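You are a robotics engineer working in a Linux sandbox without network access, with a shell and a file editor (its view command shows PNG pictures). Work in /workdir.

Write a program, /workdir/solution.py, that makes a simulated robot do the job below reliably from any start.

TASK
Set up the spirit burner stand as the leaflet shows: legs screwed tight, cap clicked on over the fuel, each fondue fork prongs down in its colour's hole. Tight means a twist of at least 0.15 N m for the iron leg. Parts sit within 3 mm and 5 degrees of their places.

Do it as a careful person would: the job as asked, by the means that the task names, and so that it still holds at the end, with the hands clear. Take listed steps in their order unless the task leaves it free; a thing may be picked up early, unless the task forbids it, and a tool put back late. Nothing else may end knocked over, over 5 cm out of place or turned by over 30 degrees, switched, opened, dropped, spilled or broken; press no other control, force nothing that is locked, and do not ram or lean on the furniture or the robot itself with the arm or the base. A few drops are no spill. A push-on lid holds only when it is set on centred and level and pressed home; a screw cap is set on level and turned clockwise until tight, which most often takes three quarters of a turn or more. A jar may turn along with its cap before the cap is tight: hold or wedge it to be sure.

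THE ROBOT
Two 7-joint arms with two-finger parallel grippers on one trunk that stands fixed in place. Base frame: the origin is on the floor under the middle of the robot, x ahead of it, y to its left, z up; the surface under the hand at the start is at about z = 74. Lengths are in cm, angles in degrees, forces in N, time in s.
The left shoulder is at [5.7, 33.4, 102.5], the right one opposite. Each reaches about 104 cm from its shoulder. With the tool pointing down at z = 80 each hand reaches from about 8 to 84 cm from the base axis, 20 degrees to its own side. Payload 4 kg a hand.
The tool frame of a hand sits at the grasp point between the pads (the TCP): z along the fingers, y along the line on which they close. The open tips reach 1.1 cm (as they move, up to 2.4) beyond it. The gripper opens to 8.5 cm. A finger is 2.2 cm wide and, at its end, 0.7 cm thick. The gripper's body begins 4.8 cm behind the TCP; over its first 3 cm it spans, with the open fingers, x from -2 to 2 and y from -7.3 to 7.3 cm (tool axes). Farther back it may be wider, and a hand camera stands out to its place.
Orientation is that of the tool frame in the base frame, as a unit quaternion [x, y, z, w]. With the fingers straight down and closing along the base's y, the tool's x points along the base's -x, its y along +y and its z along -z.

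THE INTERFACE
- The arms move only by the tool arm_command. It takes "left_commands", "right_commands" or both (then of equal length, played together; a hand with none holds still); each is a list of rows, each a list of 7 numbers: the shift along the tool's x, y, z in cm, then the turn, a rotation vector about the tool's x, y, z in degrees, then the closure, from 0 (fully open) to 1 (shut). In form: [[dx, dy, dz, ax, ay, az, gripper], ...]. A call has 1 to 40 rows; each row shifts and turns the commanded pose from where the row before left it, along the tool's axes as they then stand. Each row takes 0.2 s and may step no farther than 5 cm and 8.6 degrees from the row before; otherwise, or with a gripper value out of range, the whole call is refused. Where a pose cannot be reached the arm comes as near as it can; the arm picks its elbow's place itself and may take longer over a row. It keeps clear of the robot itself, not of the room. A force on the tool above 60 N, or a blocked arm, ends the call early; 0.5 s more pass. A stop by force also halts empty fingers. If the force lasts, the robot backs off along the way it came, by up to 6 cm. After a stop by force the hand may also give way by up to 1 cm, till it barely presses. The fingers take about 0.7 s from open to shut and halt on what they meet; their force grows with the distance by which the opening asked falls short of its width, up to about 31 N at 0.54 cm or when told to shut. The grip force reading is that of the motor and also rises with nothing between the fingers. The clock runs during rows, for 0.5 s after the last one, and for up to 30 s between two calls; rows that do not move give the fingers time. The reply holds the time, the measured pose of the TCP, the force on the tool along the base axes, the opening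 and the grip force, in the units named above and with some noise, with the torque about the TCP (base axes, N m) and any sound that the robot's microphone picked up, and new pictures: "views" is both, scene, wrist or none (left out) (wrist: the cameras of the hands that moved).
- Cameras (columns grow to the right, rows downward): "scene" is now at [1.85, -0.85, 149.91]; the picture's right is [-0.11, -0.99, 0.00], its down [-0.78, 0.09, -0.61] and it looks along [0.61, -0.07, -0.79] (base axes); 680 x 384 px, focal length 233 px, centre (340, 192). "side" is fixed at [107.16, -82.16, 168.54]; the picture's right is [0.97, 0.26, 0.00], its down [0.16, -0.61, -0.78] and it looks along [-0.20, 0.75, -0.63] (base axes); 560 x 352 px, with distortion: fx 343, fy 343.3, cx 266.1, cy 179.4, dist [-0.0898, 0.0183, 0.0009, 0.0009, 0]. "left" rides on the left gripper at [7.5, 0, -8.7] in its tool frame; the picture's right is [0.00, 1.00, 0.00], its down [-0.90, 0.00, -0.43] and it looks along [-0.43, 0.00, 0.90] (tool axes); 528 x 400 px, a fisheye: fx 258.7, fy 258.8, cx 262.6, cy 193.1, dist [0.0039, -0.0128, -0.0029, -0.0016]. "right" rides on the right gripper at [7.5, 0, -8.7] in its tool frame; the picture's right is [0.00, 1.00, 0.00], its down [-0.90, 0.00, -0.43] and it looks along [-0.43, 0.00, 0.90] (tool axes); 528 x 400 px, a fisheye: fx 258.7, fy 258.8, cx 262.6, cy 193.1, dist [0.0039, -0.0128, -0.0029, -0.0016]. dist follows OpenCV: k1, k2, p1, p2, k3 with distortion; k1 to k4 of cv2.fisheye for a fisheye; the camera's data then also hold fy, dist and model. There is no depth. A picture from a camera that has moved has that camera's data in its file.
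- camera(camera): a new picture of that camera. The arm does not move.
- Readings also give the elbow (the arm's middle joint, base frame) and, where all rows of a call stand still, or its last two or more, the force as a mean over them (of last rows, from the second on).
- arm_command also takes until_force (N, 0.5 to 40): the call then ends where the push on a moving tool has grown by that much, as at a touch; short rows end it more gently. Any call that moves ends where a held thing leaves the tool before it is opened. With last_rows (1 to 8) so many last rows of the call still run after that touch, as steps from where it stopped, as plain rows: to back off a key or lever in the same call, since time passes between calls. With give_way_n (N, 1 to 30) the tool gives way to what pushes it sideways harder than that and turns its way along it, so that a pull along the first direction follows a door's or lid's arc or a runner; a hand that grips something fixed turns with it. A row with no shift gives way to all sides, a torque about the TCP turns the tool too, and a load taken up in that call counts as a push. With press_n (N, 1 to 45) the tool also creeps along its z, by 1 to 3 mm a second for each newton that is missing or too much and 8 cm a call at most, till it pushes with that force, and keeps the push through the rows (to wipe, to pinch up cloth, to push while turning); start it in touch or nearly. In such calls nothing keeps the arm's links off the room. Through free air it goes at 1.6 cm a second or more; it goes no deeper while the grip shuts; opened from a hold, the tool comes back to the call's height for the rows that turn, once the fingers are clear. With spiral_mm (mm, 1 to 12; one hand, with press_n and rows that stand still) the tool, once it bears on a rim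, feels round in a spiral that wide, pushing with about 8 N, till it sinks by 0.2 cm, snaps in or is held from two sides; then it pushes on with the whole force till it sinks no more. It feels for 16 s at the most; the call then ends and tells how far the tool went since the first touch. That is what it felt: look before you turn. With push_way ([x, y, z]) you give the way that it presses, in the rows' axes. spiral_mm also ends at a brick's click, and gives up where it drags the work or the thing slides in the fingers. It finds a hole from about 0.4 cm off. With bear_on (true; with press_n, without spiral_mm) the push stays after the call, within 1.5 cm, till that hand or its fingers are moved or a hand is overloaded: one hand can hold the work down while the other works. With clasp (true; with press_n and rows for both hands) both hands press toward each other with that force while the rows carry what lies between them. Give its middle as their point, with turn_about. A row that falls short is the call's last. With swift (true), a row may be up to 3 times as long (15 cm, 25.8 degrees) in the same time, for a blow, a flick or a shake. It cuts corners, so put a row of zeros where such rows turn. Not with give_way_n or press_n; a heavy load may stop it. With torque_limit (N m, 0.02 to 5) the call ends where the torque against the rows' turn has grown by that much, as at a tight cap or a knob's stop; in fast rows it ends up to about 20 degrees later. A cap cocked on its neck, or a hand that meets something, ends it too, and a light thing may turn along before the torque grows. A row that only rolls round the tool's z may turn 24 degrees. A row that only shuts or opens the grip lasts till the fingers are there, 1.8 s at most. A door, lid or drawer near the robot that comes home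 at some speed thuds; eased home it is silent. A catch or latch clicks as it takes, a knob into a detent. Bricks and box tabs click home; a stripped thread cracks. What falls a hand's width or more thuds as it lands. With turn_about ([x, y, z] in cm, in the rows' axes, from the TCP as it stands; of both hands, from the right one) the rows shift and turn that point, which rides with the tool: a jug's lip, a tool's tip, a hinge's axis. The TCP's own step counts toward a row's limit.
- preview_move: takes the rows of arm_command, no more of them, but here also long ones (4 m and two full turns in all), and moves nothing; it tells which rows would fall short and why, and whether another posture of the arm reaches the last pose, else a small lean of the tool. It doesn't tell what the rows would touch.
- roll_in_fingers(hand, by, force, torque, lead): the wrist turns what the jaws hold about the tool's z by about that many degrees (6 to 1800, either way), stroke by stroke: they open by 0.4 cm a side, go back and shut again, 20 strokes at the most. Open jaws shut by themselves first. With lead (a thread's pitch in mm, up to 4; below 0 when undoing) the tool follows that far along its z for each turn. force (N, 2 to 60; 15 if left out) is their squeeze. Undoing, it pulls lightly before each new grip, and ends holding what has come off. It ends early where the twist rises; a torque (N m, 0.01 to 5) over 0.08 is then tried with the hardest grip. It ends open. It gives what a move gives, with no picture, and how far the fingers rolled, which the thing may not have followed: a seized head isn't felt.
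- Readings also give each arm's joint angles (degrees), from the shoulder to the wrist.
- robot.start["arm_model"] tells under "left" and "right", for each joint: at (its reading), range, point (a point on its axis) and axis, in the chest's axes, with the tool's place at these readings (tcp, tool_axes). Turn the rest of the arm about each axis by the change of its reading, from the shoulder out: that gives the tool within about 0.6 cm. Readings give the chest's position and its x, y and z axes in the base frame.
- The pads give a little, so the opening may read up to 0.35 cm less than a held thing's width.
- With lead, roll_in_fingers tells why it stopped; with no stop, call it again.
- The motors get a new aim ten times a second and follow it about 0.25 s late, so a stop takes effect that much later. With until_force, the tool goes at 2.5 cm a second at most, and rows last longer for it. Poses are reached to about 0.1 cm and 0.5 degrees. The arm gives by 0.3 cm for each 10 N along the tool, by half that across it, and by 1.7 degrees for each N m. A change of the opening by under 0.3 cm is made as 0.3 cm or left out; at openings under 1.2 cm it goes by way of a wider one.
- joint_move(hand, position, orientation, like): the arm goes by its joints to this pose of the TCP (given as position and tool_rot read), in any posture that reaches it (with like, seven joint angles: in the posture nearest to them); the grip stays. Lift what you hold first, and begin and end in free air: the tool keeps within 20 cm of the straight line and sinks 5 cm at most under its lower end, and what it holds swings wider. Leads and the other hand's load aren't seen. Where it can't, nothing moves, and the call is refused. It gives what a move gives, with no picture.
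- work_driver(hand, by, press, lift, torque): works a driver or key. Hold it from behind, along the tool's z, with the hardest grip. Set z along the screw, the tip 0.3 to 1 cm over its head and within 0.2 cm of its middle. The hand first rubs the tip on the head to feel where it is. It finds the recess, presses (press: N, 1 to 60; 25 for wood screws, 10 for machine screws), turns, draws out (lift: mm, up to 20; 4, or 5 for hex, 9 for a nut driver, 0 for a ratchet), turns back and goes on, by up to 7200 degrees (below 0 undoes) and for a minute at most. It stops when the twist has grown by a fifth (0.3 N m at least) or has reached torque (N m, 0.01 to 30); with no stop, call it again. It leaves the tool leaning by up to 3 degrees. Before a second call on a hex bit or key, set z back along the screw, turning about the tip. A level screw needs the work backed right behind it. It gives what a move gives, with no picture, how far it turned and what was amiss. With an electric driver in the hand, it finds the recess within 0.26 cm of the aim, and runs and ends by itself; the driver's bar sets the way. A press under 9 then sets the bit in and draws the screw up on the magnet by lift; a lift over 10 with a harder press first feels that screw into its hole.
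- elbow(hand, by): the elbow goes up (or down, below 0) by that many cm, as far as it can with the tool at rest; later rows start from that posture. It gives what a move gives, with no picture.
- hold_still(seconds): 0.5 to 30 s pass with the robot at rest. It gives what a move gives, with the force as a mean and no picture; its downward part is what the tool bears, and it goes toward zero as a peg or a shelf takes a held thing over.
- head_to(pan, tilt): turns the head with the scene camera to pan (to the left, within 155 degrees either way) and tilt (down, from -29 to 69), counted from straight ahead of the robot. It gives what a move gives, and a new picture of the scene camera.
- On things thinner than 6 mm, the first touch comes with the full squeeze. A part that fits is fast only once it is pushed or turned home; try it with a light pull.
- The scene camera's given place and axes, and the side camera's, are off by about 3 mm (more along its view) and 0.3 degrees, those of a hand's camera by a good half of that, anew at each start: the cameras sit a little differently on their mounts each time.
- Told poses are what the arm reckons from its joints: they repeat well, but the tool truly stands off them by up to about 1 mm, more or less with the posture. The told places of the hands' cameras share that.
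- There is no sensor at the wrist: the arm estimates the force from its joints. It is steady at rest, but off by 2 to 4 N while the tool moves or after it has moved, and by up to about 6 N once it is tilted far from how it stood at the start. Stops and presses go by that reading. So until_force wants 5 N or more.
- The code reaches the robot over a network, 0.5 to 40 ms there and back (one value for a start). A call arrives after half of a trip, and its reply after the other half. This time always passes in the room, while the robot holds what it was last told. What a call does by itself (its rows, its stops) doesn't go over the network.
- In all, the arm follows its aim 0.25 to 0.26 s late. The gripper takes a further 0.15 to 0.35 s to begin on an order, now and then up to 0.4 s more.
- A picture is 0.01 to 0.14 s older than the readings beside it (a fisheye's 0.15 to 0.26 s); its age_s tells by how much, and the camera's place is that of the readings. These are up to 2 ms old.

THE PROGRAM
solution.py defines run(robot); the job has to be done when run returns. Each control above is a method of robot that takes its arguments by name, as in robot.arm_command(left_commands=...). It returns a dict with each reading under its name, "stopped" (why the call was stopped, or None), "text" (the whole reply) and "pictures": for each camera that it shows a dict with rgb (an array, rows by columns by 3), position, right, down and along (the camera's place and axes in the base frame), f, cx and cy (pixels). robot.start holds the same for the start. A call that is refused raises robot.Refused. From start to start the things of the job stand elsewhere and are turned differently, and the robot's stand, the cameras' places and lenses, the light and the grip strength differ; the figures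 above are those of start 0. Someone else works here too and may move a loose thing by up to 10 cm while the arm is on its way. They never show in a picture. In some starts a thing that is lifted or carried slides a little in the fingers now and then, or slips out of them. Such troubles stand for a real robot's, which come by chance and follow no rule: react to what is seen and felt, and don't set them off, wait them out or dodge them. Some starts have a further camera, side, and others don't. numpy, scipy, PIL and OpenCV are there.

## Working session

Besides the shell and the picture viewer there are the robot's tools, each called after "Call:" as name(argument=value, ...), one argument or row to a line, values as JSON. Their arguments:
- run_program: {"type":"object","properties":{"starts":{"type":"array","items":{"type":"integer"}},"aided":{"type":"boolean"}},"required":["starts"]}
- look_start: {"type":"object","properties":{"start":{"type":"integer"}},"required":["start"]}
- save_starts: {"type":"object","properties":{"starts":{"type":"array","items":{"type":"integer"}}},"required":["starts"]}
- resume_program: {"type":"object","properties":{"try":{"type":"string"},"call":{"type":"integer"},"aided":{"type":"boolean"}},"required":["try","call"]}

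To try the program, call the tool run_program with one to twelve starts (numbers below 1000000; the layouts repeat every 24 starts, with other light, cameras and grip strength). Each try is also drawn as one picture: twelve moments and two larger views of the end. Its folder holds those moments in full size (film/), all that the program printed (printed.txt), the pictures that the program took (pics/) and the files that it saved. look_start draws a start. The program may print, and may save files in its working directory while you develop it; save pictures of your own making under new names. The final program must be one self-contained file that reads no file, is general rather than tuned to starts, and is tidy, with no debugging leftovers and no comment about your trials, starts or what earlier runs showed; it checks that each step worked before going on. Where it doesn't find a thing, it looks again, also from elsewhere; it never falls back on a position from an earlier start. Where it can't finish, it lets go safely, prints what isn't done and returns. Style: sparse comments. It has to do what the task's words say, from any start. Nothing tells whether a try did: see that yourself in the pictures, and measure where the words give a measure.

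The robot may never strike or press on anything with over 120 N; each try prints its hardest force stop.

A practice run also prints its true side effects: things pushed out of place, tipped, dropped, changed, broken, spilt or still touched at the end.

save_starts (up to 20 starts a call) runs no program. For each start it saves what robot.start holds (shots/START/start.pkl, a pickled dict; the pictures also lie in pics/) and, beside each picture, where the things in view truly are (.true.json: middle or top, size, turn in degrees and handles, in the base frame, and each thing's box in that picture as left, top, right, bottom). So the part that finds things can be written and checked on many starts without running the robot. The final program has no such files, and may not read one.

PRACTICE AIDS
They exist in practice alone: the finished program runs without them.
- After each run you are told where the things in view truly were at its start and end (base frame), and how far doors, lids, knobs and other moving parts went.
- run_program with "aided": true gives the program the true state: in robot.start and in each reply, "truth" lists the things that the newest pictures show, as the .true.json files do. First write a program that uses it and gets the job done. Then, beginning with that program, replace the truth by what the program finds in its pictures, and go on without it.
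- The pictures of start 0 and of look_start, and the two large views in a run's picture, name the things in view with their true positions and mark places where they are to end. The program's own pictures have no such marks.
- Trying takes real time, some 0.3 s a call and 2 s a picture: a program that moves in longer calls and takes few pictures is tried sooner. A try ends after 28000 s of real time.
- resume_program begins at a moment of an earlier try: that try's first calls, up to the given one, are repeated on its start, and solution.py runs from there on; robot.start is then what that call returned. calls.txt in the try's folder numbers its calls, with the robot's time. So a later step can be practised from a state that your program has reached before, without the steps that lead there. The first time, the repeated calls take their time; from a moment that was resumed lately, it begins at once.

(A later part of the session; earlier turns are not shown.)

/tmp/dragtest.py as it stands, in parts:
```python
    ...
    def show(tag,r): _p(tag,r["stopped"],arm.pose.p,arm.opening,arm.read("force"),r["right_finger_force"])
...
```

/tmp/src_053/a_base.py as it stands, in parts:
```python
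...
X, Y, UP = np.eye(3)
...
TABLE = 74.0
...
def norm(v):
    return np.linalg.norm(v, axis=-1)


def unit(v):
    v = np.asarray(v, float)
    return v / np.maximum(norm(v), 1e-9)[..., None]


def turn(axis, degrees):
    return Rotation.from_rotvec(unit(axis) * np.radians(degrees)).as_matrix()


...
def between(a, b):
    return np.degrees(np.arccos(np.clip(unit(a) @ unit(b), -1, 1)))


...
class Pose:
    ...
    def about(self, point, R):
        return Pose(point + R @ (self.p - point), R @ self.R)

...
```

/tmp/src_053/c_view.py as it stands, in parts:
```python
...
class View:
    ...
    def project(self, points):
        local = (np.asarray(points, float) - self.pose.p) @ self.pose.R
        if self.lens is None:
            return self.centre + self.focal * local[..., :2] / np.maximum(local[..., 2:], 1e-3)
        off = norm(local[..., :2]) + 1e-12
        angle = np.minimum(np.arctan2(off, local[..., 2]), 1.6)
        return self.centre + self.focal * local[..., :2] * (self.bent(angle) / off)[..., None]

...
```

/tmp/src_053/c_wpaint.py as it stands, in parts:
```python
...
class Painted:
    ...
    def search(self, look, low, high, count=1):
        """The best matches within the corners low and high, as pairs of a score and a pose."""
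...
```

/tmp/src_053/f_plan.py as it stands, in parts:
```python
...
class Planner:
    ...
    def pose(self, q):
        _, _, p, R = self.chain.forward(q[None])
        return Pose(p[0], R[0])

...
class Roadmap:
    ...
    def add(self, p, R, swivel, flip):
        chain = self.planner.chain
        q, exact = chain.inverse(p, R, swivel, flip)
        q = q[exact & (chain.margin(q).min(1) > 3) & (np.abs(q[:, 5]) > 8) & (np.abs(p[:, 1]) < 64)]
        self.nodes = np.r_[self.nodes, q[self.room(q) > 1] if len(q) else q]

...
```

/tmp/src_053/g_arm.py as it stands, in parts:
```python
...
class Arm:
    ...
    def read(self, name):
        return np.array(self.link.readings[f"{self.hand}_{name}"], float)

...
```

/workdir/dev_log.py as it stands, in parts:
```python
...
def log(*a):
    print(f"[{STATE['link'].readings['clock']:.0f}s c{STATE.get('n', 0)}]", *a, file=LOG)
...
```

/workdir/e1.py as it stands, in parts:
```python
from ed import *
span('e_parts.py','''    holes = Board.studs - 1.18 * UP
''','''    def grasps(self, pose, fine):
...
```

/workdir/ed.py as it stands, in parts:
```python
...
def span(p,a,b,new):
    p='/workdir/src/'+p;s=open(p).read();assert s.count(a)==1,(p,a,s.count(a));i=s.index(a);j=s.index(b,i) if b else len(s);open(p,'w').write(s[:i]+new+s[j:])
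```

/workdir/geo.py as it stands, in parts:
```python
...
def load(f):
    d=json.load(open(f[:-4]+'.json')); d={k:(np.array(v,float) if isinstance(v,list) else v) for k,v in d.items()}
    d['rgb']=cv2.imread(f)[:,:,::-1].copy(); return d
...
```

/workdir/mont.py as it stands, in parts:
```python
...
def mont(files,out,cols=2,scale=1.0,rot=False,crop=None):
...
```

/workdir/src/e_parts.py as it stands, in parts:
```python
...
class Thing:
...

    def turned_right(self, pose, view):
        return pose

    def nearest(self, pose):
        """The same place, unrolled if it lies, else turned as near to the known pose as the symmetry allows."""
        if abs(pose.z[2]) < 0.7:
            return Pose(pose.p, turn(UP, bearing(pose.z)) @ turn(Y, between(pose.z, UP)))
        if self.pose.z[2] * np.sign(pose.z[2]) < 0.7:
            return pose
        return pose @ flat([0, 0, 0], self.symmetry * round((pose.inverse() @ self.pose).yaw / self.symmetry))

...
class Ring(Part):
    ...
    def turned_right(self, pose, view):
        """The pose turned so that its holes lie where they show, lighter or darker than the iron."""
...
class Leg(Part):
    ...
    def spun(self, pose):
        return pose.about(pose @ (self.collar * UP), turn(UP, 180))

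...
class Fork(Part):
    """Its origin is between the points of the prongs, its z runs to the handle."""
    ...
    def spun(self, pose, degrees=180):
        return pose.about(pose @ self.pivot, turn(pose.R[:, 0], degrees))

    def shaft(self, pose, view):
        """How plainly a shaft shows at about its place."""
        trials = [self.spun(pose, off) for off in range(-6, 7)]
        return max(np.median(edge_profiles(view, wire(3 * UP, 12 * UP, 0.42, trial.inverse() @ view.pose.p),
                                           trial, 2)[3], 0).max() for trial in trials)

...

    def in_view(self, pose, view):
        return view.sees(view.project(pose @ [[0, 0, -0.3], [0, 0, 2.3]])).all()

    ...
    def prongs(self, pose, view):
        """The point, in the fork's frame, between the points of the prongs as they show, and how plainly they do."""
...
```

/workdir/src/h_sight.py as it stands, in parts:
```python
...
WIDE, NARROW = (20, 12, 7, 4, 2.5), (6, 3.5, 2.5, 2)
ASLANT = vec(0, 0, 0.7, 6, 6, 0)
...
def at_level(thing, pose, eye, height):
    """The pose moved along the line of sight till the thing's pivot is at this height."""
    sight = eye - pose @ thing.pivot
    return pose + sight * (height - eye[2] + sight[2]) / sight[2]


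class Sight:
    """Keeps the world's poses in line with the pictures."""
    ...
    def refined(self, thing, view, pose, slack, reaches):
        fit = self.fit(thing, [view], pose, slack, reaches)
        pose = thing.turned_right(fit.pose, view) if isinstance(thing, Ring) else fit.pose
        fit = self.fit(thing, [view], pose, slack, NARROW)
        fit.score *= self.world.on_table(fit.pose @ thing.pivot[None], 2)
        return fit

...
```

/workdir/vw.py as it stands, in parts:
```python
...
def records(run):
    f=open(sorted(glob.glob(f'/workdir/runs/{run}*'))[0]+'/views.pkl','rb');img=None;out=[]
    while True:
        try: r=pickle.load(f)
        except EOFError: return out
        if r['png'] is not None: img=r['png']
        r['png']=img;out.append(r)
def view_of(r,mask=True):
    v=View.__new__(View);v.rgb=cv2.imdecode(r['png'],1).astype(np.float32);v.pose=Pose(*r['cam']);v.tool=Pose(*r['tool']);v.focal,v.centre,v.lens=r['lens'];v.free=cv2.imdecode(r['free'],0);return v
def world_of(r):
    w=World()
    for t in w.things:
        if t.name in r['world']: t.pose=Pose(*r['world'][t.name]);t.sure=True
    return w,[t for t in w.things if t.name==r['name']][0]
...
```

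```bash
cd /workdir && grep -n "" runs/053_start184/log.txt | awk -F: '$1>0' | grep -n "blue fork\|!!\|LANDED\|grasped\|heard" | tail -90 | cut -d: -f3- | cut -c1-170
```

```text
[783s c401]   grasped 2.58
[828s c437]   grasped 2.55
[1007s c479]   grasped 4.28
[1064s c522]   grasped 0.51
[1138s c570]   grasped 1.09
[1226s c633]   grasped 1.12
[1308s c685]   grasped 1.09
[1358s c718] grasp blue fork left cost 4.0 tilt 45 to [45.81 10.5  76.05]
[1375s c725]   locate blue fork True 0.93/153 at [ 53.21 -31.95  76.1 ] by [ 0.   -0.09 -0.  ] 0.4deg
[1378s c728]   locate blue fork True 0.96/129 at [ 53.18 -31.96  76.1 ] by [-0.03 -0.01  0.  ] 0.4deg
[1381s c731]   locate blue fork True 0.84/101 at [ 53.21 -31.99  76.1 ] by [ 0.03 -0.03 -0.  ] 0.2deg
[1386s c736]   grasped 1.09
[1388s c739]     fit blue fork hand 0.90/61 [-0.09  0.   -0.  ] 0.0deg
[1391s c740]   heard thud joint_move
[1391s c740]   SWING the blue fork slipped out of the fingers [ 58.5  63.2 -31.   40.3  69.1  82.7 -45.9] [ 58.31  60.22 -30.    44.    68.54  83.37 -39.69] [ 51.82 -25.4
[1391s c740] !! 1391 s: the blue fork slipped out of the fingers
[1408s c749]   LANDED [('blue dipping fork', [61.1, -19.8, 75.9], 95)]
[1408s c749] survey unsure: [('blue fork', [56.0, -16.0])] missing: []
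[1415s c754]   locate blue fork True 0.89/140 at [ 55.79 -16.16  74.55] by [-0.21 -0.01 -0.  ] 2.4deg
[1415s c754] grasp blue fork right cost 6.3 tilt 15 to [ 73.   -25.    74.55]
[1434s c759]   locate blue fork True 0.82/129 at [ 55.42 -16.07  76.55] by [-0.37  0.09  2.  ] 0.3deg
[1434s c759] !! 1434 s: the blue fork has moved
[1443s c765] grasp blue fork right cost 6.5 tilt 0 to [73.    1.   74.55]
[1465s c771]   locate blue fork True 0.76/152 at [ 55.82 -16.35  76.55] by [ 0.39 -0.28 -0.  ] 0.2deg
[1469s c774]   locate blue fork True 0.56/149 at [ 55.89 -16.4   76.55] by [ 0.07 -0.04  0.  ] 0.5deg
[1474s c777]   locate blue fork True 0.61/145 at [ 55.94 -16.47  76.55] by [ 0.05 -0.07  0.  ] 0.4deg
[1478s c782] !! 1478 s: the fingers missed the blue fork
[1494s c789] survey unsure: [('blue fork', [56.0, -16.0])] missing: []
[1501s c794]   locate blue fork True 0.98/144 at [ 56.05 -15.99  74.55] by [ 0.11  0.47 -2.  ] 1.9deg
[1501s c794] grasp blue fork right cost 7.1 tilt 30 to [ 73.   -25.    74.55]
[1521s c800]   locate blue fork True 0.72/152 at [ 55.94 -16.11  74.55] by [-0.1  -0.12 -0.  ] 1.2deg
[1524s c803]   locate blue fork True 0.81/135 at [ 54.67 -15.32  74.55] by [-1.27  0.79 -0.  ] 0.8deg
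[1524s c803] !! 1524 s: the blue fork has moved
[1540s c810] grasp blue fork right cost 7.4 tilt 15 to [67.   -7.   74.55]
[1557s c815]   locate blue fork True 0.71/111 at [ 54.55 -15.28  74.55] by [-0.13  0.04 -0.  ] 0.4deg
[1561s c818]   locate blue fork True 0.73/108 at [ 56.02 -16.15  76.1 ] by [ 1.48 -0.87  1.55] 0.2deg
[1561s c818] !! 1561 s: the blue fork has moved
[1570s c824] grasp blue fork right cost 7.1 tilt 0 to [73.    1.   74.55]
[1594s c830]   locate blue fork True 0.80/153 at [ 56.01 -16.14  76.1 ] by [-0.02  0.01 -0.  ] 0.3deg
[1597s c833]   locate blue fork True 0.71/149 at [ 55.95 -16.08  76.1 ] by [-0.06  0.06 -0.  ] 0.1deg
[1600s c836]   locate blue fork True 0.65/146 at [ 55.94 -16.08  76.1 ] by [-0.01  0.   -0.  ] 0.0deg
[1605s c841]   grasped 1.09
[1607s c844]     fit blue fork hand 0.48/92 [-0.09  0.08  0.  ] 0.0deg
[1607s c844]     fit blue fork hand 0.46/91 [ 0.13 -0.05 -0.01] 0.1deg
[1607s c844]     fit blue fork hand 0.47/91 [ 0.82 -0.45 -0.01] 0.1deg
[1607s c844]     fit blue fork hand 0.24/62 [0.01 0.02 0.  ] 0.1deg
[1607s c844]     fit blue fork hand 0.38/66 [-0.15  0.11  0.  ] 0.0deg
[1607s c844]     fit blue fork hand 0.46/91 [-0.56  0.36 -0.01] 0.1deg
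[1607s c844]     fit blue fork hand 0.31/90 [ 0.21 -0.14 -0.  ] 0.1deg
[1619s c851]     fit blue fork hand 0.34/92 [ 0.06  0.01 -0.  ] 0.0deg
[1619s c851]     fit blue fork hand 0.34/94 [ 0.01  0.01 -0.  ] 0.1deg
[1619s c851]     fit blue fork hand 0.34/94 [ 0.01  0.81 -0.  ] 0.1deg
[1619s c851]     fit blue fork hand 0.22/67 [ 0.14 -0.77 -0.  ] 0.4deg
[1619s c851]     fit blue fork hand 0.33/67 [ 0.16 -0.22 -0.  ] 0.4deg
[1619s c851]     fit blue fork hand 0.41/96 [ 0.13 -0.52 -0.  ] 0.4deg
[1619s c851]     fit blue fork hand 0.27/91 [-0.03  0.57 -0.  ] 0.0deg
[1621s c852] !! 1621 s: the blue fork slipped out of the fingers
[1632s c859] survey unsure: [('blue fork', [73.0, -17.0])] missing: []
[1640s c864]   locate blue fork True 0.92/153 at [ 73.2  -16.26  74.55] by [0.16 0.51 0.  ] 2.7deg
[1640s c864] grasp blue fork right cost 6.4 tilt 0 to [73.   -8.   74.55]
[1654s c869]   locate blue fork True 0.96/153 at [ 73.19 -16.27  74.55] by [-0.01 -0.01 -0.  ] 0.2deg
[1657s c872]   locate blue fork True 0.98/149 at [ 73.19 -16.3   74.55] by [ 0.   -0.03 -0.  ] 0.1deg
[1660s c875]   locate blue fork True 0.94/146 at [ 73.16 -16.23  74.55] by [-0.02  0.07  0.  ] 0.2deg
[1665s c880]   grasped 1.09
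[1667s c883]     fit blue fork hand 0.53/91 [-0.07 -0.08 -0.  ] 0.2deg
[1667s c883]     fit blue fork hand 0.69/89 [ 0.02 -0.08 -0.05] 0.8deg
[1667s c883]     fit blue fork hand 0.69/89 [ 0.02 -0.88 -0.05] 0.8deg
[1667s c883]     fit blue fork hand 0.57/61 [-0.06  0.02  0.  ] 0.2deg
[1667s c883]     fit blue fork hand 0.48/64 [-0.04  1.45  0.01] 0.3deg
[1667s c883]     fit blue fork hand 0.70/89 [ 0.02  0.72 -0.04] 0.8deg
[1667s c883]     fit blue fork hand 0.70/89 [ 0.02  1.51 -0.03] 0.8deg
[1680s c888]     fit blue fork hand 0.79/92 [-0.01 -0.1  -0.  ] 0.1deg
[1680s c888]     fit blue fork hand 0.79/92 [ 0.01 -0.11 -0.02] 0.3deg
[1687s c894]   LOWERED blue fork -0.00 off [ 0.03 -0.03] F [ 0.7 -2.6  2.3]
[1691s c898]   locate blue fork True 1.00/151 at [ 73.13 -25.38  74.55] by [ 0.13  0.12 -0.  ] 0.3deg
[1691s c898] grasp blue fork right cost 3.5 tilt 45 to [45.81 10.5  76.05]
[1699s c903]   locate blue fork True 1.00/153 at [ 73.09 -25.26  74.55] by [-0.05  0.11 -0.  ] 0.0deg
[1703s c906]   locate blue fork True 1.00/129 at [ 73.09 -25.33  74.55] by [ 0.   -0.07  0.  ] 0.1deg
[1706s c909]   locate blue fork True 1.00/101 at [ 73.11 -25.33  74.55] by [ 0.02  0.   -0.  ] 0.0deg
[1710s c914]   grasped 1.12
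[1713s c916] !! 1713 s: the blue fork slipped out of the fingers
[1722s c922] survey unsure: [('blue fork', [73.0, -26.0])] missing: []
[1730s c927]   locate blue fork True 0.90/153 at [ 73.38 -25.48  74.55] by [0.06 0.11 0.  ] 179.9deg
[1730s c927] grasp blue fork right cost 3.6 tilt 45 to [45.81 10.5  76.05]
[1738s c932]   locate blue fork True 0.90/153 at [ 73.27 -25.43  74.55] by [-0.11  0.05 -0.  ] 0.2deg
[1742s c935]   locate blue fork True 0.94/129 at [ 73.29 -25.49  74.55] by [ 0.02 -0.06  0.  ] 0.0deg
[1745s c938]   locate blue fork True 0.87/101 at [ 73.29 -25.48  74.55] by [ 0.  0. -0.] 0.1deg
[1750s c943]   grasped 1.12
[1751s c944] !! 1751 s: the blue fork slipped out of the fingers
[1755s c946] !! Not done: fit the blue fork; check the stand
```

```bash
cd /workdir && python vw.py "053_start184" 754f 777f 836f 844f 898f 909f 927f 938f && sed -n '912,917p;941,945p' runs/053_start184/calls.txt | cut -c1-330; python - <<'E'
import glob,re
n={}
for f in sorted(glob.glob('/workdir/runs/0[345]*/log.txt')):
    L=open(f).read().split('\n')
    for i,l in enumerate(L):
        m=re.search(r'grasp (\w+ fork) (\w+) cost \S+ tilt (\d+) to \[\s*\S+\s+\S+\s+(\S+)\s*\]',l)
        if not m: continue
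        z=None;ok=None
        for k in L[i+1:i+60]:
            mm=re.search(r'locate '+m[1]+r' True \S+ at \[\s*\S+\s+\S+\s+(\S+?)\s*\]',k)
            if mm and ok is None: z=float(mm[1])
            if 'grasped' in k: ok='ok'
            if 'slipped' in k: ok='slip';break
            if 'LOWERED' in k or '!!' in k or '] grasp ' in k: break
        if ok and z and z<80:
            key=('fine' if float(m[4])>75.5 else 'coarse','table' if z<75 else 'rest',ok);n.setdefault(key,[]).append(f[14:17]+'/'+f.split('start')[1].split('/')[0])
for k,v in sorted(n.items()): print(k,len(v),v[:14] if len(v)<25 else '')
E
```

```text
912 1708.0 s arm_command
913 1708.8 s arm_command
914 1710.3 s arm_command
915 1711.8 s arm_command
916 1712.8 s hold_still
917 1714.1 s arm_command
941 1746.8 s arm_command
942 1747.5 s arm_command
943 1749.6 s arm_command
944 1751.4 s arm_command
945 1752.7 s arm_command
('coarse', 'rest', 'ok') 136 
('coarse', 'rest', 'slip') 3 ['030/101', '052/177', '053/184']
('coarse', 'table', 'ok') 13 ['030/101', '030/101', '037/121', '037/125', '037/125', '037/126', '037/126', '037/126', '037/126', '040/126', '040/126', '051/164', '053/184']
('fine', 'rest', 'ok') 127 
('fine', 'rest', 'slip') 1 ['053/184']
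('fine', 'table', 'ok') 139 
('fine', 'table', 'slip') 4 ['037/125', '040/122', '053/184', '053/184']
```

View /workdir/v/a.png

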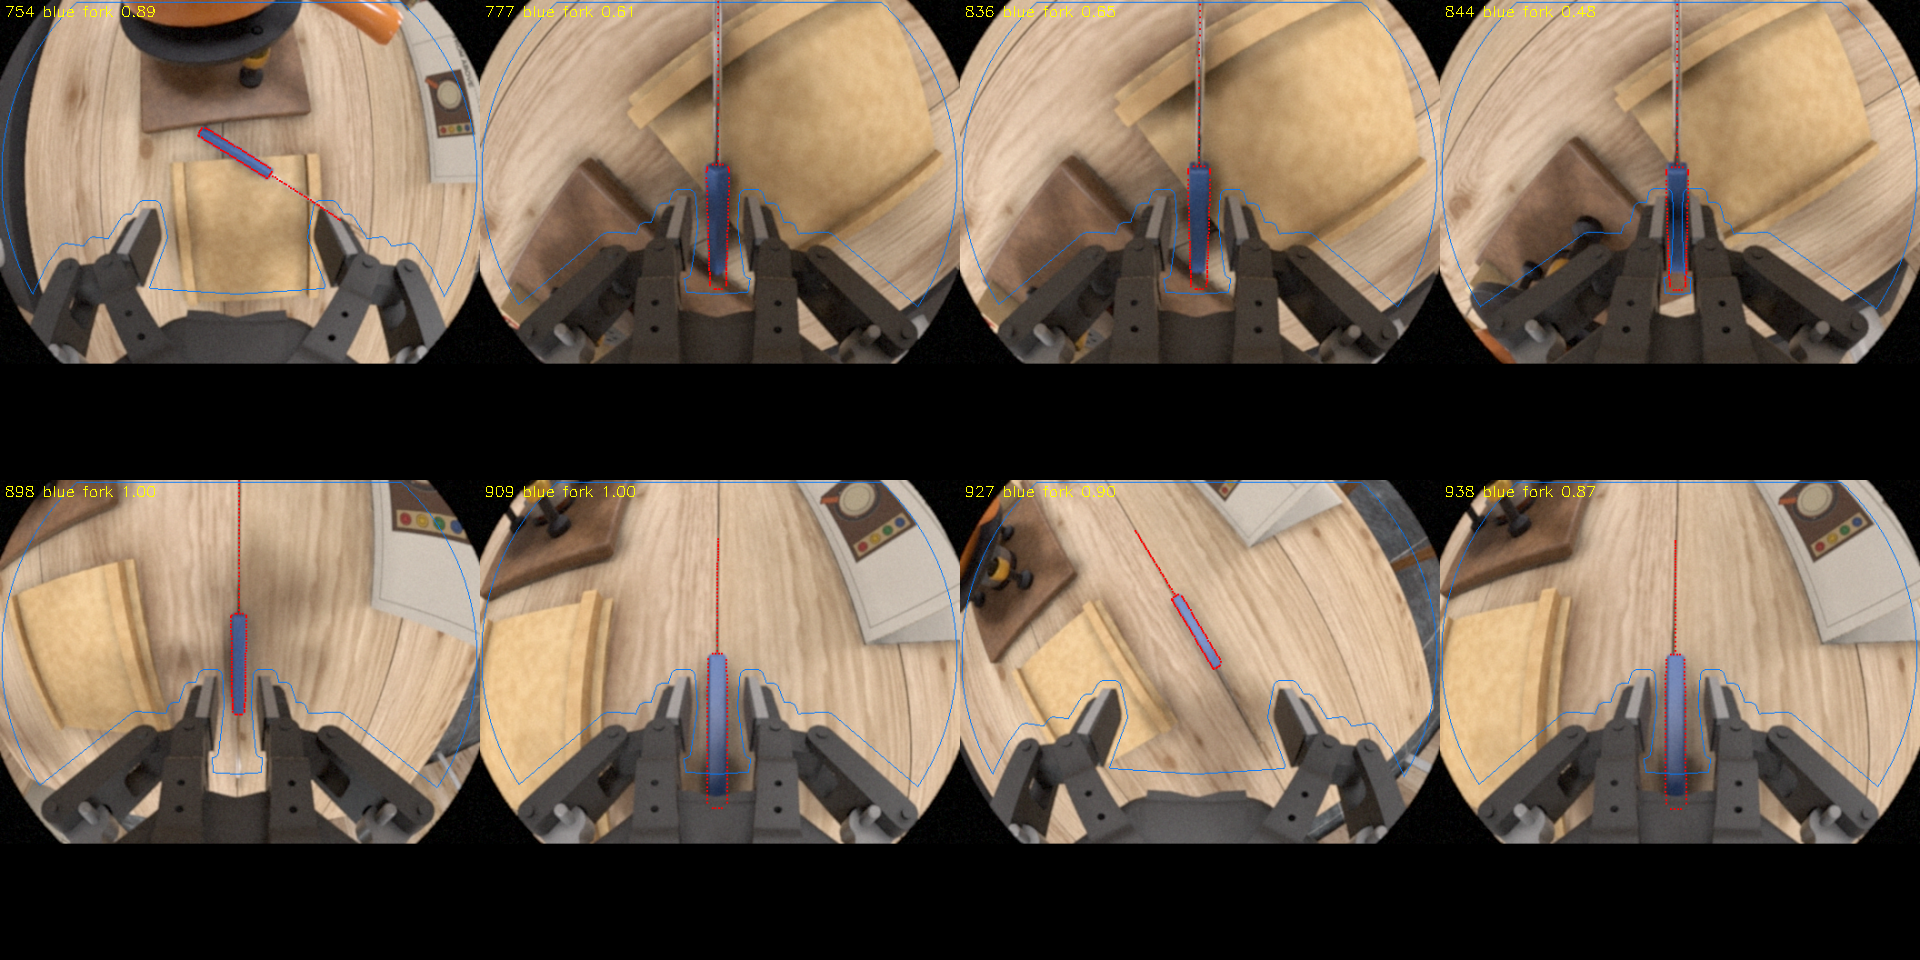

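```bash
cd /workdir && cat > t93.py <<'E'
from vw import *
R=records('053_start184');f=Fork('blue');seen=set()
for r in R:
    if r['name']=='blue fork' and r['n']>=750 and r['n'] not in seen:
        seen.add(r['n'])
        v=view_of(r);p=Pose(*r['pose']);T=[t for t in r['truth'] if 'blue' in t['name']]
        q=f.spun(p)
        c=np.array(T[0]['centre']) if T else None
        print(r['n'],r['kind'],'centre off',None if c is None else np.round(norm((p@(11*UP)-c)[:2]),1),T and T[0]['tilt'],'shaft %.2f %.2f'%(f.shaft(p,v),f.shaft(q,v)),'prongs %.2f %.2f'%(f.prongs(p,v)[1],f.prongs(q,v)[1]),f.in_view(p,v),f.in_view(q,v))
E
python t93.py; python - <<'E'
from vw import *
R=records('053_start184');ims=[]
for n in (864,927):
    r=[r for r in R if r['n']==n][0];v=view_of(r);p=Pose(*r['pose']);c=v.project(p@(17.5*UP))
    ims.append(cv2.resize(show(v,[],3,1.0,(c,150)),(900,900)))
mont(ims,'v/a.png',2)
E
```

```text
754 locate centre off 0.3 95 shaft 0.02 0.00 prongs 0.00 0.05 False True
759 locate centre off 0.3 95 shaft 0.24 0.00 prongs 0.03 0.00 False False
771 locate centre off 0.2 95 shaft 0.16 0.01 prongs 0.43 0.09 False False
774 locate centre off 0.3 95 shaft 0.20 0.00 prongs 1.14 0.00 False False
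777 locate centre off 0.4 95 shaft 0.20 0.00 prongs 1.02 0.00 False False
794 locate centre off 0.3 97 shaft 0.09 0.00 prongs 0.32 0.09 False True
800 locate centre off 0.1 97 shaft 0.25 0.00 prongs 0.92 0.26 False True
803 locate centre off 1.4 97 shaft 0.43 0.01 prongs 0.89 0.13 False True
815 locate centre off 1.6 97 shaft 0.30 0.00 prongs 0.01 0.00 False False
818 locate centre off 0.2 97 shaft 0.00 0.00 prongs 0.00 0.00 False False
830 locate centre off 0.2 97 shaft 0.22 0.01 prongs -0.02 0.07 False False
833 locate centre off 0.2 97 shaft 0.18 0.00 prongs 0.00 0.00 False False
836 locate centre off 0.2 97 shaft 0.14 0.00 prongs 0.00 0.00 False False
844 fit centre off 0.2 97 shaft 0.17 0.00 prongs 0.87 0.00 False False
851 fit centre off 0.2 98 shaft 0.15 0.00 prongs 1.36 0.00 False False
864 locate centre off 13.0 90 shaft 0.35 0.23 prongs 0.32 0.83 True True
869 locate centre off 13.0 90 shaft 0.43 0.11 prongs -0.01 1.07 False False
872 locate centre off 13.0 90 shaft 0.35 0.05 prongs 0.00 0.99 False False
875 locate centre off 12.9 90 shaft 0.71 0.00 prongs 0.00 0.00 False False
883 fit centre off 13.0 90 shaft 0.46 0.00 prongs 0.00 0.00 False False
888 fit centre off 12.9 86 shaft 0.27 0.00 prongs 0.00 0.00 False False
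898 locate centre off 13.0 90 shaft 0.37 0.11 prongs 0.00 0.00 False False
903 locate centre off 13.1 90 shaft 0.38 0.00 prongs 0.17 0.00 True False
906 locate centre off 13.1 90 shaft 0.37 0.00 prongs 0.31 0.00 True False
909 locate centre off 13.1 90 shaft 0.34 0.00 prongs 0.59 0.00 True False
927 locate centre off 13.0 90 shaft 0.29 0.23 prongs 0.34 0.72 True True
932 locate centre off 13.1 90 shaft 0.31 0.00 prongs 0.74 1.51 True False
935 locate centre off 13.0 90 shaft 0.34 0.00 prongs 0.92 0.00 True False
938 locate centre off 13.0 90 shaft 0.43 0.00 prongs 0.91 0.00 True False
```

View /workdir/v/a.png

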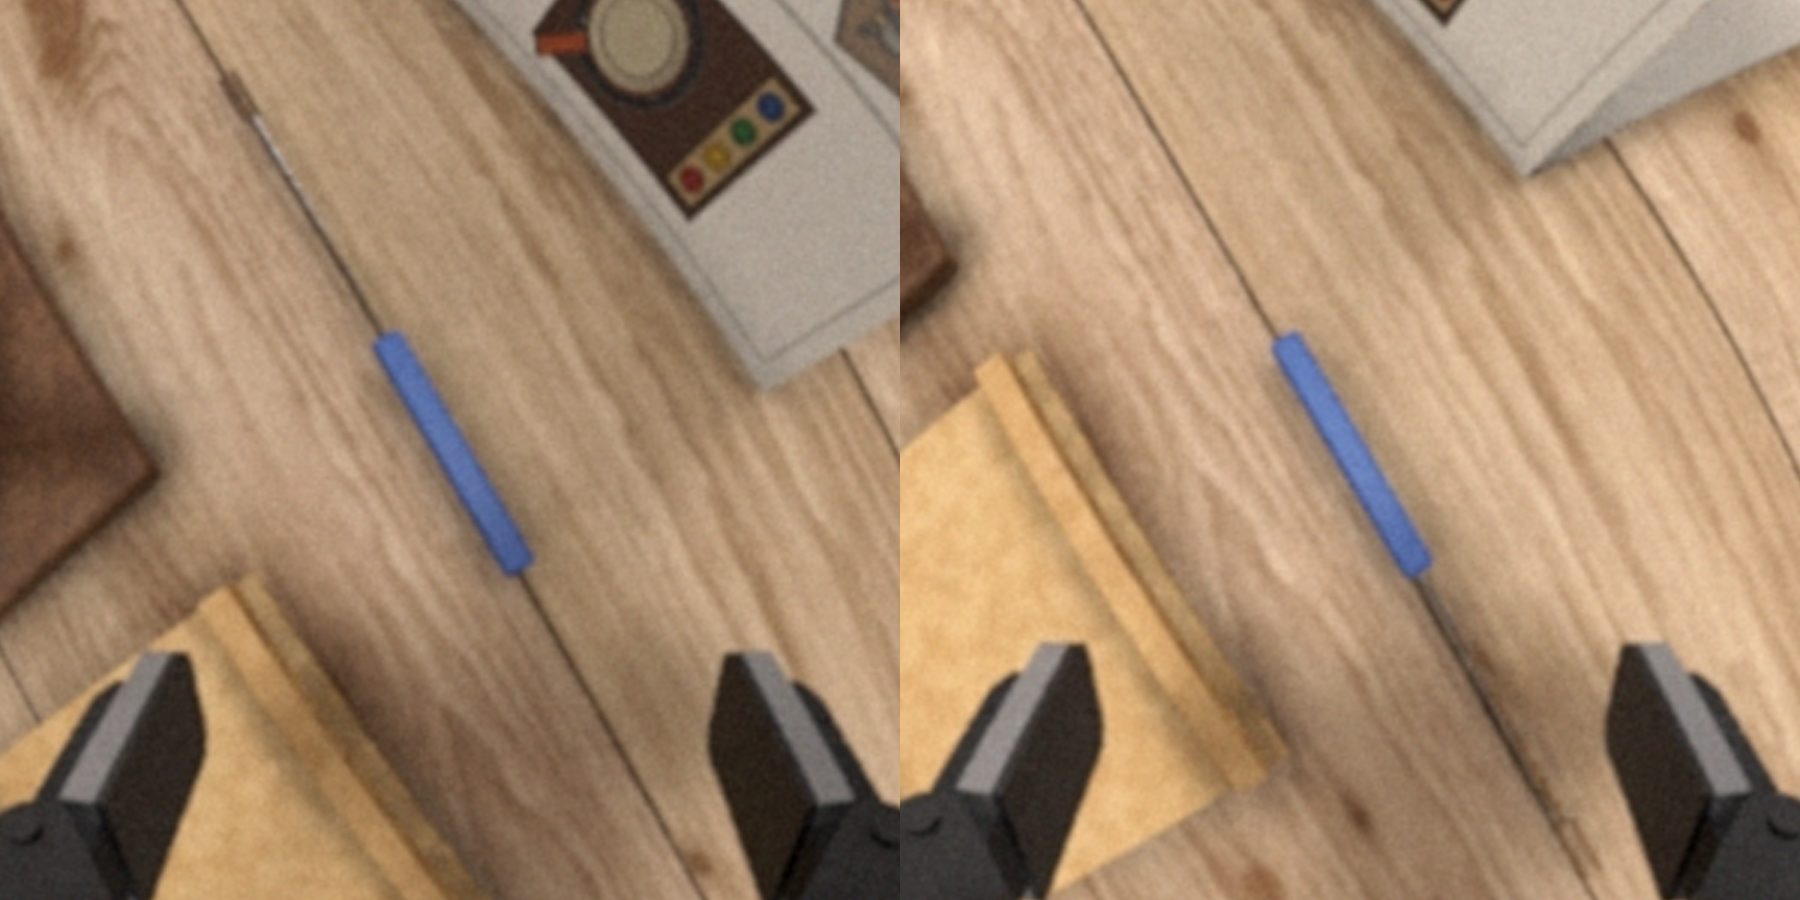

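```bash
cd /workdir && cat > t94.py <<'E'
from vw import *
out=[]
for d in sorted(glob.glob('runs/0[45]*')):
    try: R=records(d[5:])
    except Exception: continue
    seen=set()
    for r in R:
        if 'fork' in r['name'] and r['kind']=='locate' and (r['n'],r['name']) not in seen and r['score']>0.5 and r.get('truth'):
            seen.add((r['n'],r['name']));p=Pose(*r['pose'])
            T=[t for t in r['truth'] if r['name'].split()[0]+' dip' in t['name']]
            if not T or p.z[2]>0.5: continue
            f=Fork(r['name'].split()[0]);q=f.spun(p);c=np.array(T[0]['centre'])
            if norm((q@(11*UP)-c)[:2])<norm((p@(11*UP)-c)[:2]): p,q=q,p
            if norm((p@(11*UP)-c)[:2])>2: continue
            v=view_of(r)
            out.append((d[5:8]+'/'+d.split('start')[1],r['n'],f.shaft(p,v),f.shaft(q,v),f.prongs(p,v)[1],f.prongs(q,v)[1],f.in_view(p,v),f.in_view(q,v),norm(v.pose.p-p@f.pivot),(p@f.pivot)[2]))
pickle.dump(out,open('/tmp/forkdir.pkl','wb'));print(len(out))
E
timeout 550 python t94.py; python - <<'E'
import pickle,numpy as np
o=pickle.load(open('/tmp/forkdir.pkl','rb'));A=np.array([x[2:] for x in o],float)
for name,k in (('both',(A[:,4]>0)&(A[:,5]>0)),('true only',(A[:,4]>0)&(A[:,5]==0)),('false only',(A[:,4]==0)&(A[:,5]>0)),('none',(A[:,4]==0)&(A[:,5]==0))):
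    B=A[k];print(name,len(B),'shaft t/f',np.percentile(B[:,0],[1,10,50]).round(2),np.percentile(B[:,1],[50,90,99]).round(2),'prongs t/f',np.percentile(B[:,2],[1,10,50]).round(2),np.percentile(B[:,3],[50,90,99]).round(2))
    for lab,F in (('shaft',lambda s,p:s),('3s+p',lambda s,p:3*s+p),('tanh.1+p',lambda s,p:np.tanh(s/.1)+p),('tanh.1+.5p',lambda s,p:np.tanh(s/.1)+.5*p),('tanh.06+.5p',lambda s,p:np.tanh(s/.06)+.5*p)):
        m=F(B[:,0],B[:,2])-F(B[:,1],B[:,3]);print('   ',lab,'wrong',(m<0).sum(),np.sort(m)[:6].round(2))
E
```

```text
673
both 69 shaft t/f [0.11 0.14 0.24] [0.   0.01 0.3 ] prongs t/f [0.3  0.72 1.46] [0.06 0.13 0.33]
    shaft wrong 2 [-0.11 -0.05  0.11  0.11  0.12  0.12]
    3s+p wrong 0 [0.17 0.22 0.64 0.81 0.97 0.98]
    tanh.1+p wrong 0 [0.37 0.49 1.08 1.11 1.23 1.34]
    tanh.1+.5p wrong 0 [0.18 0.24 0.93 1.03 1.09 1.12]
    tanh.06+.5p wrong 0 [0.19 0.25 1.02 1.03 1.03 1.07]
true only 340 shaft t/f [0.16 0.23 0.42] [0.   0.   0.03] prongs t/f [0.56 1.07 1.52] [0.   0.   0.97]
    shaft wrong 0 [0.13 0.14 0.16 0.16 0.16 0.16]
    3s+p wrong 0 [0.79 0.9  1.16 1.26 1.3  1.33]
    tanh.1+p wrong 0 [0.82 1.15 1.16 1.35 1.36 1.37]
    tanh.1+.5p wrong 0 [0.8  0.91 1.06 1.09 1.12 1.17]
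    tanh.06+.5p wrong 0 [0.57 0.91 0.91 1.09 1.1  1.17]
false only 95 shaft t/f [0.   0.01 0.12] [0.   0.33 0.45] prongs t/f [-0.02  0.    0.32] [0.06 0.35 0.91]
    shaft wrong 16 [-0.43 -0.38 -0.37 -0.34 -0.34 -0.31]
    3s+p wrong 16 [-2.21 -1.95 -1.62 -1.42 -1.35 -1.3 ]
    tanh.1+p wrong 12 [-1.92 -1.91 -1.59 -1.3  -1.17 -0.44]
    tanh.1+.5p wrong 12 [-1.46 -1.45 -1.29 -1.15 -1.09 -0.61]
    tanh.06+.5p wrong 12 [-1.46 -1.45 -1.29 -1.15 -1.09 -0.62]
none 169 shaft t/f [0.  0.  0.2] [0.   0.05 0.42] prongs t/f [-0.02  0.    0.  ] [0.   0.   0.37]
    shaft wrong 16 [-0.71 -0.32 -0.3  -0.26 -0.25 -0.19]
    3s+p wrong 9 [-2.12 -1.49 -0.77 -0.01 -0.01 -0.  ]
    tanh.1+p wrong 9 [-1.02 -1.   -0.19 -0.05 -0.03 -0.01]
    tanh.1+.5p wrong 10 [-1.   -0.53 -0.19 -0.05 -0.03 -0.01]
    tanh.06+.5p wrong 9 [-1.   -0.49 -0.08 -0.05 -0.04 -0.01]
```

```bash
cd /workdir && cat > e2.py <<'E'
from ed import *
span('e_parts.py','''    def turned_right(self, pose, view):
        """The lying pose or its reverse''','''    def in_view(self, pose, view):''','''    def turned_right(self, pose, view):
        """The lying pose or its reverse: as the fork is known to point or, if it is not, as its steel shows."""
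        def plain(trial):
            # A seam in the table passes for a shaft, but not for prongs.
            return np.tanh(10 * self.shaft(trial, view)) + self.prongs(trial, view)[1]

        known = self.sure and not self.stands
        return max((pose, self.spun(pose)), key=lambda trial: trial.z @ self.pose.z if known else plain(trial))

''')
E
python e2.py; cat > t95.py <<'E'
from vw import *
R=records('053_start184');seen=set()
for r in R:
    if r['name']=='blue fork' and 750<=r['n']<=836 and r['n'] not in seen:
        seen.add(r['n']);w,f=world_of(r);S=Sight(w)
        v=view_of(r);p=Pose(*r['pose']);T=[t for t in r['truth'] if 'blue' in t['name']][0]
        out=[]
        for h,pitch in ((0.55,0),(2.1,0),(1.3,6),(1.3,-6)):
            q=at_level(f,p,v.pose.p,TABLE+h);q=q.about(q@f.pivot,turn(unit(np.cross(UP,q.z)),pitch))
            fit=S.refined(f,v,q,f.slack+ASLANT/2*(pitch!=0),WIDE[1:])
            out.append(f"{fit.score:.2f}/{fit.count} z{(fit.pose@f.pivot)[2]:.2f} t{between(fit.pose.z,UP):.0f}")
        print(r['n'],'true z %.2f t%d'%(T['centre'][2]+6.5*np.cos(np.radians(T['tilt'])),T['tilt']),'d%.0f'%norm(v.pose.p-p@f.pivot),' | '.join(out))
E
python t95.py
```

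```text
754 true z 75.33 t95 d26 0.89/140 z74.55 t90 | 0.78/138 z76.10 t90 | 0.96/138 z75.08 t99 | 0.96/141 z74.57 t85
759 true z 75.33 t95 d18 0.52/129 z74.55 t90 | 0.78/129 z76.10 t90 | 0.65/127 z75.13 t98 | 0.52/153 z75.30 t84
771 true z 75.33 t95 d21 0.53/153 z74.55 t90 | 0.75/153 z76.10 t90 | 0.58/151 z75.44 t99 | 0.59/153 z74.66 t93
774 true z 75.33 t95 d17 0.35/153 z74.55 t90 | 0.57/150 z76.10 t90 | 0.77/148 z75.93 t100 | 0.34/153 z75.38 t85
777 true z 75.33 t95 d14 0.29/150 z74.55 t90 | 0.52/147 z76.10 t90 | 0.80/142 z76.67 t103 | 0.40/145 z75.84 t89
794 true z 75.01 t97 d28 0.98/144 z74.55 t90 | 0.79/144 z76.10 t90 | 0.97/142 z75.00 t98 | 0.88/146 z74.71 t83
800 true z 75.01 t97 d22 0.73/152 z74.55 t90 | 0.63/145 z76.10 t90 | 0.93/153 z74.82 t96 | 0.58/146 z74.97 t84
803 true z 75.01 t97 d19 0.81/135 z74.55 t90 | 0.53/146 z76.10 t90 | 0.89/146 z74.73 t96 | 0.71/145 z75.20 t88
815 true z 75.01 t97 d20 0.71/111 z74.55 t90 | 0.65/127 z76.10 t90 | 0.73/121 z75.20 t95 | 0.70/141 z75.21 t83
818 true z 75.01 t97 d15 0.74/111 z74.55 t90 | 0.73/108 z76.10 t90 | 0.92/108 z75.07 t96 | 0.84/110 z75.52 t88
830 true z 75.01 t97 d21 0.73/153 z74.55 t90 | 0.80/153 z76.10 t90 | 0.85/153 z74.90 t99 | 0.86/153 z74.49 t97
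833 true z 75.01 t97 d17 0.76/149 z74.55 t90 | 0.71/149 z76.10 t90 | 0.85/150 z74.96 t99 | 0.76/152 z75.51 t85
836 true z 75.01 t97 d14 0.70/142 z74.55 t90 | 0.64/146 z76.10 t90 | 0.84/147 z74.96 t99 | 0.66/148 z75.48 t88
```

```bash
cd /workdir && cat src/i_choice.py
```

```text
HOVER, LIFT = 8.0, 4.0
HANDY = vec(54, 0, TABLE)


def distinct(poses):
    """The different poses, and which of them each given one is."""
    keys = np.round([np.r_[pose.p * 5, pose.R.ravel() * 20] + 0.317 for pose in poses])
    _, first, which = np.unique(keys, axis=0, return_index=True, return_inverse=True)
    return [poses[i] for i in first], which.ravel()


def aimed_at(point, distance, yaw, tilt):
    """The tool pose whose camera sees the point from that far."""
    R = tool_axes(yaw, tilt)
    return Pose(point - R @ (MOUNT @ (distance * unit([0, -0.1, 1]))), R)


class Transfer:
    """An arm, its hold and grip on the part, the goal, the postures above both ends and a way between them."""
    drop, way = 0.0, ()

    def __init__(self, cost, arm, hold, grip, goal, above_part, above_goal):
        self.cost, self.arm, self.hold, self.grip, self.goal = cost, arm, hold, grip, goal
        self.above_part, self.above_goal = above_part, above_goal

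    @property
    def height(self):
        return max(self.arm.planner.pose(q).p[2] for q in self.way) - TABLE

    def distance(self, other):
        return joint_distance(self.above_part, other.above_part) + joint_distance(self.above_goal, other.above_goal)


class Goal:
    """Poses for a part, the height from which it is lowered there, and whether the hand twirls it."""

    def __init__(self, poses, rise=LIFT, twirl=False, costs=0.0):
        self.poses, self.rise, self.twirl, self.costs = poses, rise, twirl, np.reshape(costs, (-1, 1))


class Chooser:
    """Chooses arms, grips, viewpoints and free spots."""

    def __init__(self, world, arms):
        self.world, self.arms = world, arms

    def rate(self, arm, poses, grips, run, hands, skip, near):
        tools, which = distinct([pose @ grip for pose in poses for grip in grips])
        others = arm.other.spheres(arm.other.planner.parked)
        cost, joints = arm.planner.postures([run(tool) for tool in tools], hands, others, near, skip)
        return cost[which].reshape(len(poses), -1), joints[which].reshape(len(poses), -1, 7)

    def skipped(self, part):
        if part is self.world.board:
            return [Board.plate, Board.seat]
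        return [part, self.world.rest] if isinstance(part, Fork) else [part]

    def grip_costs(self, part, hold):
        """Grips like those that have failed cost more."""
        return hold.costs + [sum(norm(grip.twist_to(bad)) < 25 for bad in part.spoilt) ** 2 / 2 for grip in hold.grips]

    def picks(self, arm, part, poses, hold):
        """The cost of taking the part from each pose by each grip, and the posture above it."""
        jaws = hand_spheres(hold.gape)
        cost, joints = self.rate(arm, poses, hold.grips,
                                 lambda tool: [tool.back(HOVER), tool.back(3), tool, tool + LIFT * UP],
                                 [(jaws, 0.8), *[(jaws, 0.2)] * 3], self.skipped(part), arm.joints)
        return cost + self.grip_costs(part, hold), joints

    def puts(self, arm, part, goal, hold, grips, near):
        """The cost of setting the part down in each pose by each grip, and the posture above it."""
        jaws = low = hand_spheres(min(hold.width + part.play, hold.gape))
        if goal.twirl:
            low = np.concatenate([np.c_[jaws[:, :3] @ turn(UP, a), jaws[:, 3]] for a in range(0, 360, 30)])
        cost, joints = self.rate(arm, goal.poses, grips,
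                                 lambda tool: [tool + goal.rise * UP, tool, tool.back(HOVER - 2)],
                                 [(jaws, 0.6), (low, 0.15), (jaws, 0.3)], [part], near)
        return cost + goal.costs, joints

    def transfer(self, part, goal, fine):
        """The best way to take the part to the goal, or None."""
        plans = []
        for arm, hold in itertools.product(self.arms, part.holds(part.pose, fine)):
            (first,), (starts,) = self.picks(arm, part, [part.pose], hold)
            first = first + 0.7 * (not arm.other.is_parked)
            good = [i for i in np.argsort(first)[:max(24, 1500 // len(goal.poses))] if np.isfinite(first[i])]
            if not good:
                continue
            second, ends = self.puts(arm, part, goal, hold, [hold.grips[i] for i in good], starts[good[0]])
            flips = starts[good, 5] * ends[..., 5] < 0
            total = first[good] + second + joint_distance(starts[good], ends) / 120 + 2 * flips
            plans += [Transfer(total[i, j], arm, hold, hold.grips[good[j]], goal.poses[i], starts[good[j]], ends[i, j])
                      for i, j in np.argwhere(np.isfinite(total))]
        for _ in range(4):
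            if not plans:
                break
            plan = min(plans, key=lambda plan: plan.cost)
            arm = plan.arm
            lifted = arm.planner.like(part.pose @ plan.grip + LIFT * UP, plan.above_part)
            load, others = Load(part, plan.grip.inverse(), plan.hold), arm.other.spheres(arm.other.planner.parked)
            plan.way = Roadmap(arm.planner, lifted, plan.above_goal, plan.hold.width, load, others).route(arm.rng)
            if plan.way:
                return plan
            plans = [other for other in plans if other.arm is not arm or other.distance(plan) > 50]
        return None

    def onward(self, part, poses, goal):
        """The cost of going on from each pose to the goal; with no goal, that of a fine hold alone."""
        level = [lying(pose.p, bearing(pose.z)) if pose.z[2] < 0.7 else pose for pose in poses]
        (hold,), totals = part.holds(level[0], True), []
        for arm in self.arms:
            ends = self.puts(arm, part, goal, hold, hold.grips, arm.planner.parked)[0].min(0) if goal else 0
            totals.append((self.picks(arm, part, level, hold)[0] + ends).min(1))
        return np.min(totals, 0)

    def spots(self, part, stances, keep_out=None):
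        """Sets of free poses on the table, the handiest first."""
        world = self.world
        spots = lattice(np.arange(34, 78, 3.0), np.arange(-45, 46, 3.0), [TABLE])
        spots = spots[world.room(spots[:, None] + UP, 0.0, [part]) >= 4]
        rank = norm((spots - HANDY) * [1.5, 1, 1]) + 0.5 * norm(spots - part.centre)
        rank += sum(30 * (norm(spots - place) < 10) for place in world.cluttered)
        while len(spots) and np.isfinite(rank.min()):
            spot = spots[np.argmin(rank)]
            rank[np.argmin(rank)] = np.inf
            poses = stances(spot)
            points = np.array([pose @ part.skin for pose in poses])
            free = world.room(points, 0.0, [part]) > 2.5
            free &= world.on_table(points, 4)
            if world.rest.pose is not None:
                # Its place is known only roughly.
                free &= Rest.solids[0].distance(world.rest.pose, points).min(-1) > 5
            if keep_out is not None:
                free &= keep_out(points) > 2.5
            if free.any():
                rank[norm(spots - spot) < 5] = np.inf
                yield [pose for pose, good in zip(poses, free) if good]

    def staging(self, part, stances, fine, goal=None, keep_out=None):
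        """The best way to take the part to a free spot from which the goal is in reach, or None."""
        if not any(np.isfinite(self.picks(arm, part, [part.pose], hold)[0]).any()
                   for arm in self.arms for hold in part.holds(part.pose, fine)):
            return None
        found = []
        for poses in itertools.islice(self.spots(part, stances, keep_out), 30):
            costs = self.onward(part, poses, goal)
            good = np.flatnonzero(np.isfinite(costs))
            plan = self.transfer(part, Goal([poses[i] for i in good], costs=costs[good]), fine) if len(good) else None
            found += [plan] if plan else []
            if len(found) == 3:
                break
        return min(found, key=lambda plan: plan.cost + plan.height / 8, default=None)

    def way_down(self, arm):
        """A way to lay the held part on a free spot, as low as the fingers allow, or None."""
        part, hold, grip = arm.load.part, arm.load.hold, arm.load.in_tool.inverse()
        spots = list(itertools.islice(self.spots(part, lambda spot: part.laid(spot) + part.stood(spot)), 15))
        for drop, poses in itertools.product((0, 0.6, 1.2), spots):
            costs, ends = self.puts(arm, part, Goal([pose + drop * UP for pose in poses]), hold, [grip], arm.joints)
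            if np.isfinite(costs.min()):
                plan = Transfer(costs.min(), arm, hold, grip, poses[np.argmin(costs)], None, ends[np.argmin(costs), 0])
                plan.drop = drop
                return plan
        return None

    def stretch(self, board_pose):
        """How far an arm must stretch to turn a leg on the farthest stud."""
        wrists = board_pose @ Board.studs + 45 * UP
        return np.min([norm(wrists - arm.planner.chain.points[1]) for arm in self.arms], 0).max()

    def board_sweep(self, shift):
        """A measure of how near sets of points are to the board's way."""
        poses = [self.world.board.pose + part * shift for part in np.linspace(0, 1, 9)]
        return lambda points: np.min([Board.plate.distance(pose, points * [1, 1, 0] + (TABLE + 1) * UP).min(-1)
                                      for pose in poses], 0)

    def board_shift(self):
        """The handiest shift that brings all studs within reach, and the parts in its way."""
        world, options = self.world, []
        loose = [thing for thing in world.known([world.board]) if thing.home is None]
        for length, way in itertools.product(range(2, 25), range(100, 261, 10)):
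            shift = length * heading(way)
            edge = (world.board.pose + shift) @ world.board.skin
            if self.stretch(world.board.pose + shift) < 71 and (edge[:, :2] > world.low + 1).all():
                gap = self.board_sweep(shift)
                hit = [thing for thing in loose if gap(thing.pose @ thing.skin) < 1.2]
                if all(isinstance(thing, Part) for thing in hit):
                    options.append((length + 8 * len(hit), shift, hit))
        if not options:
            raise Failed("there is no room to bring the board nearer")
        return min(options, key=lambda option: option[0])[1:]

    def drag(self, shift):
        """The best way to take the board by its seat and slide it."""
        board, options = self.world.board, []
        (hold,) = board.holds(board.pose, False)
        jaws = hand_spheres(hold.gape)
        for arm in self.arms:
            (costs,), (joints,) = self.rate(
                arm, [board.pose], hold.grips,
                lambda tool: [tool.back(HOVER), tool, tool + shift, tool.back(HOVER) + shift],
                [(jaws, 0.5)] * 4, self.skipped(board), arm.joints)
            costs = costs + self.grip_costs(board, hold)
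            best = np.argmin(costs)
            options.append(Transfer(costs[best], arm, hold, hold.grips[best], board.pose + shift, joints[best], None))
        plan = min(options, key=lambda option: option.cost)
        if not np.isfinite(plan.cost):
            raise Failed("no hand reaches the board")
        return plan

    def viewpoint(self, thing, used):
        """An arm and a posture for a close look at the thing, away from the eyes used before."""
        point = thing.pose @ thing.pivot
        tools = [aimed_at(point, 19 + 0.6 * thing.radius, yaw, tilt)
                 for yaw in range(0, 360, 30) for tilt in (-25, -5, 15, 35)]
        eyes = np.array([tool @ MOUNT.p for tool in tools])
        skin = thing.pose @ thing.skin[::max(1, len(thing.skin) // 30)] + 0.3 * UP
        costs = np.array([abs(between(eye - point, UP) - thing.slant) / 20
                          + 5 * (1 - self.world.in_sight(skin, eye, [thing]).mean())
                          + sum(4 * np.exp(-norm(eye - other) / 8) for other in used) for eye in eyes])
        if thing is self.world.pot:
            # The fingers would hide its handle.
            costs += [2 * (between(tool.R[:, 0], thing.pose.R[:, 0]) > 100) for tool in tools]
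        return self.best_posture(tools, costs)

    def best_posture(self, tools, costs):
        options, hands = [], [(hand_spheres(8.5), 2.5)]
        for arm in self.arms:
            (cost,), (joints,) = self.rate(arm, [HERE], tools, lambda tool: [tool], hands, (), arm.joints)
            cost = cost + costs + 0.7 * (not arm.other.is_parked)
            options.append((cost.min(), arm, joints[np.argmin(cost)]))
        cost, arm, joints = min(options, key=lambda option: option[0])
        return (arm, joints) if np.isfinite(cost) else (None, None)
```

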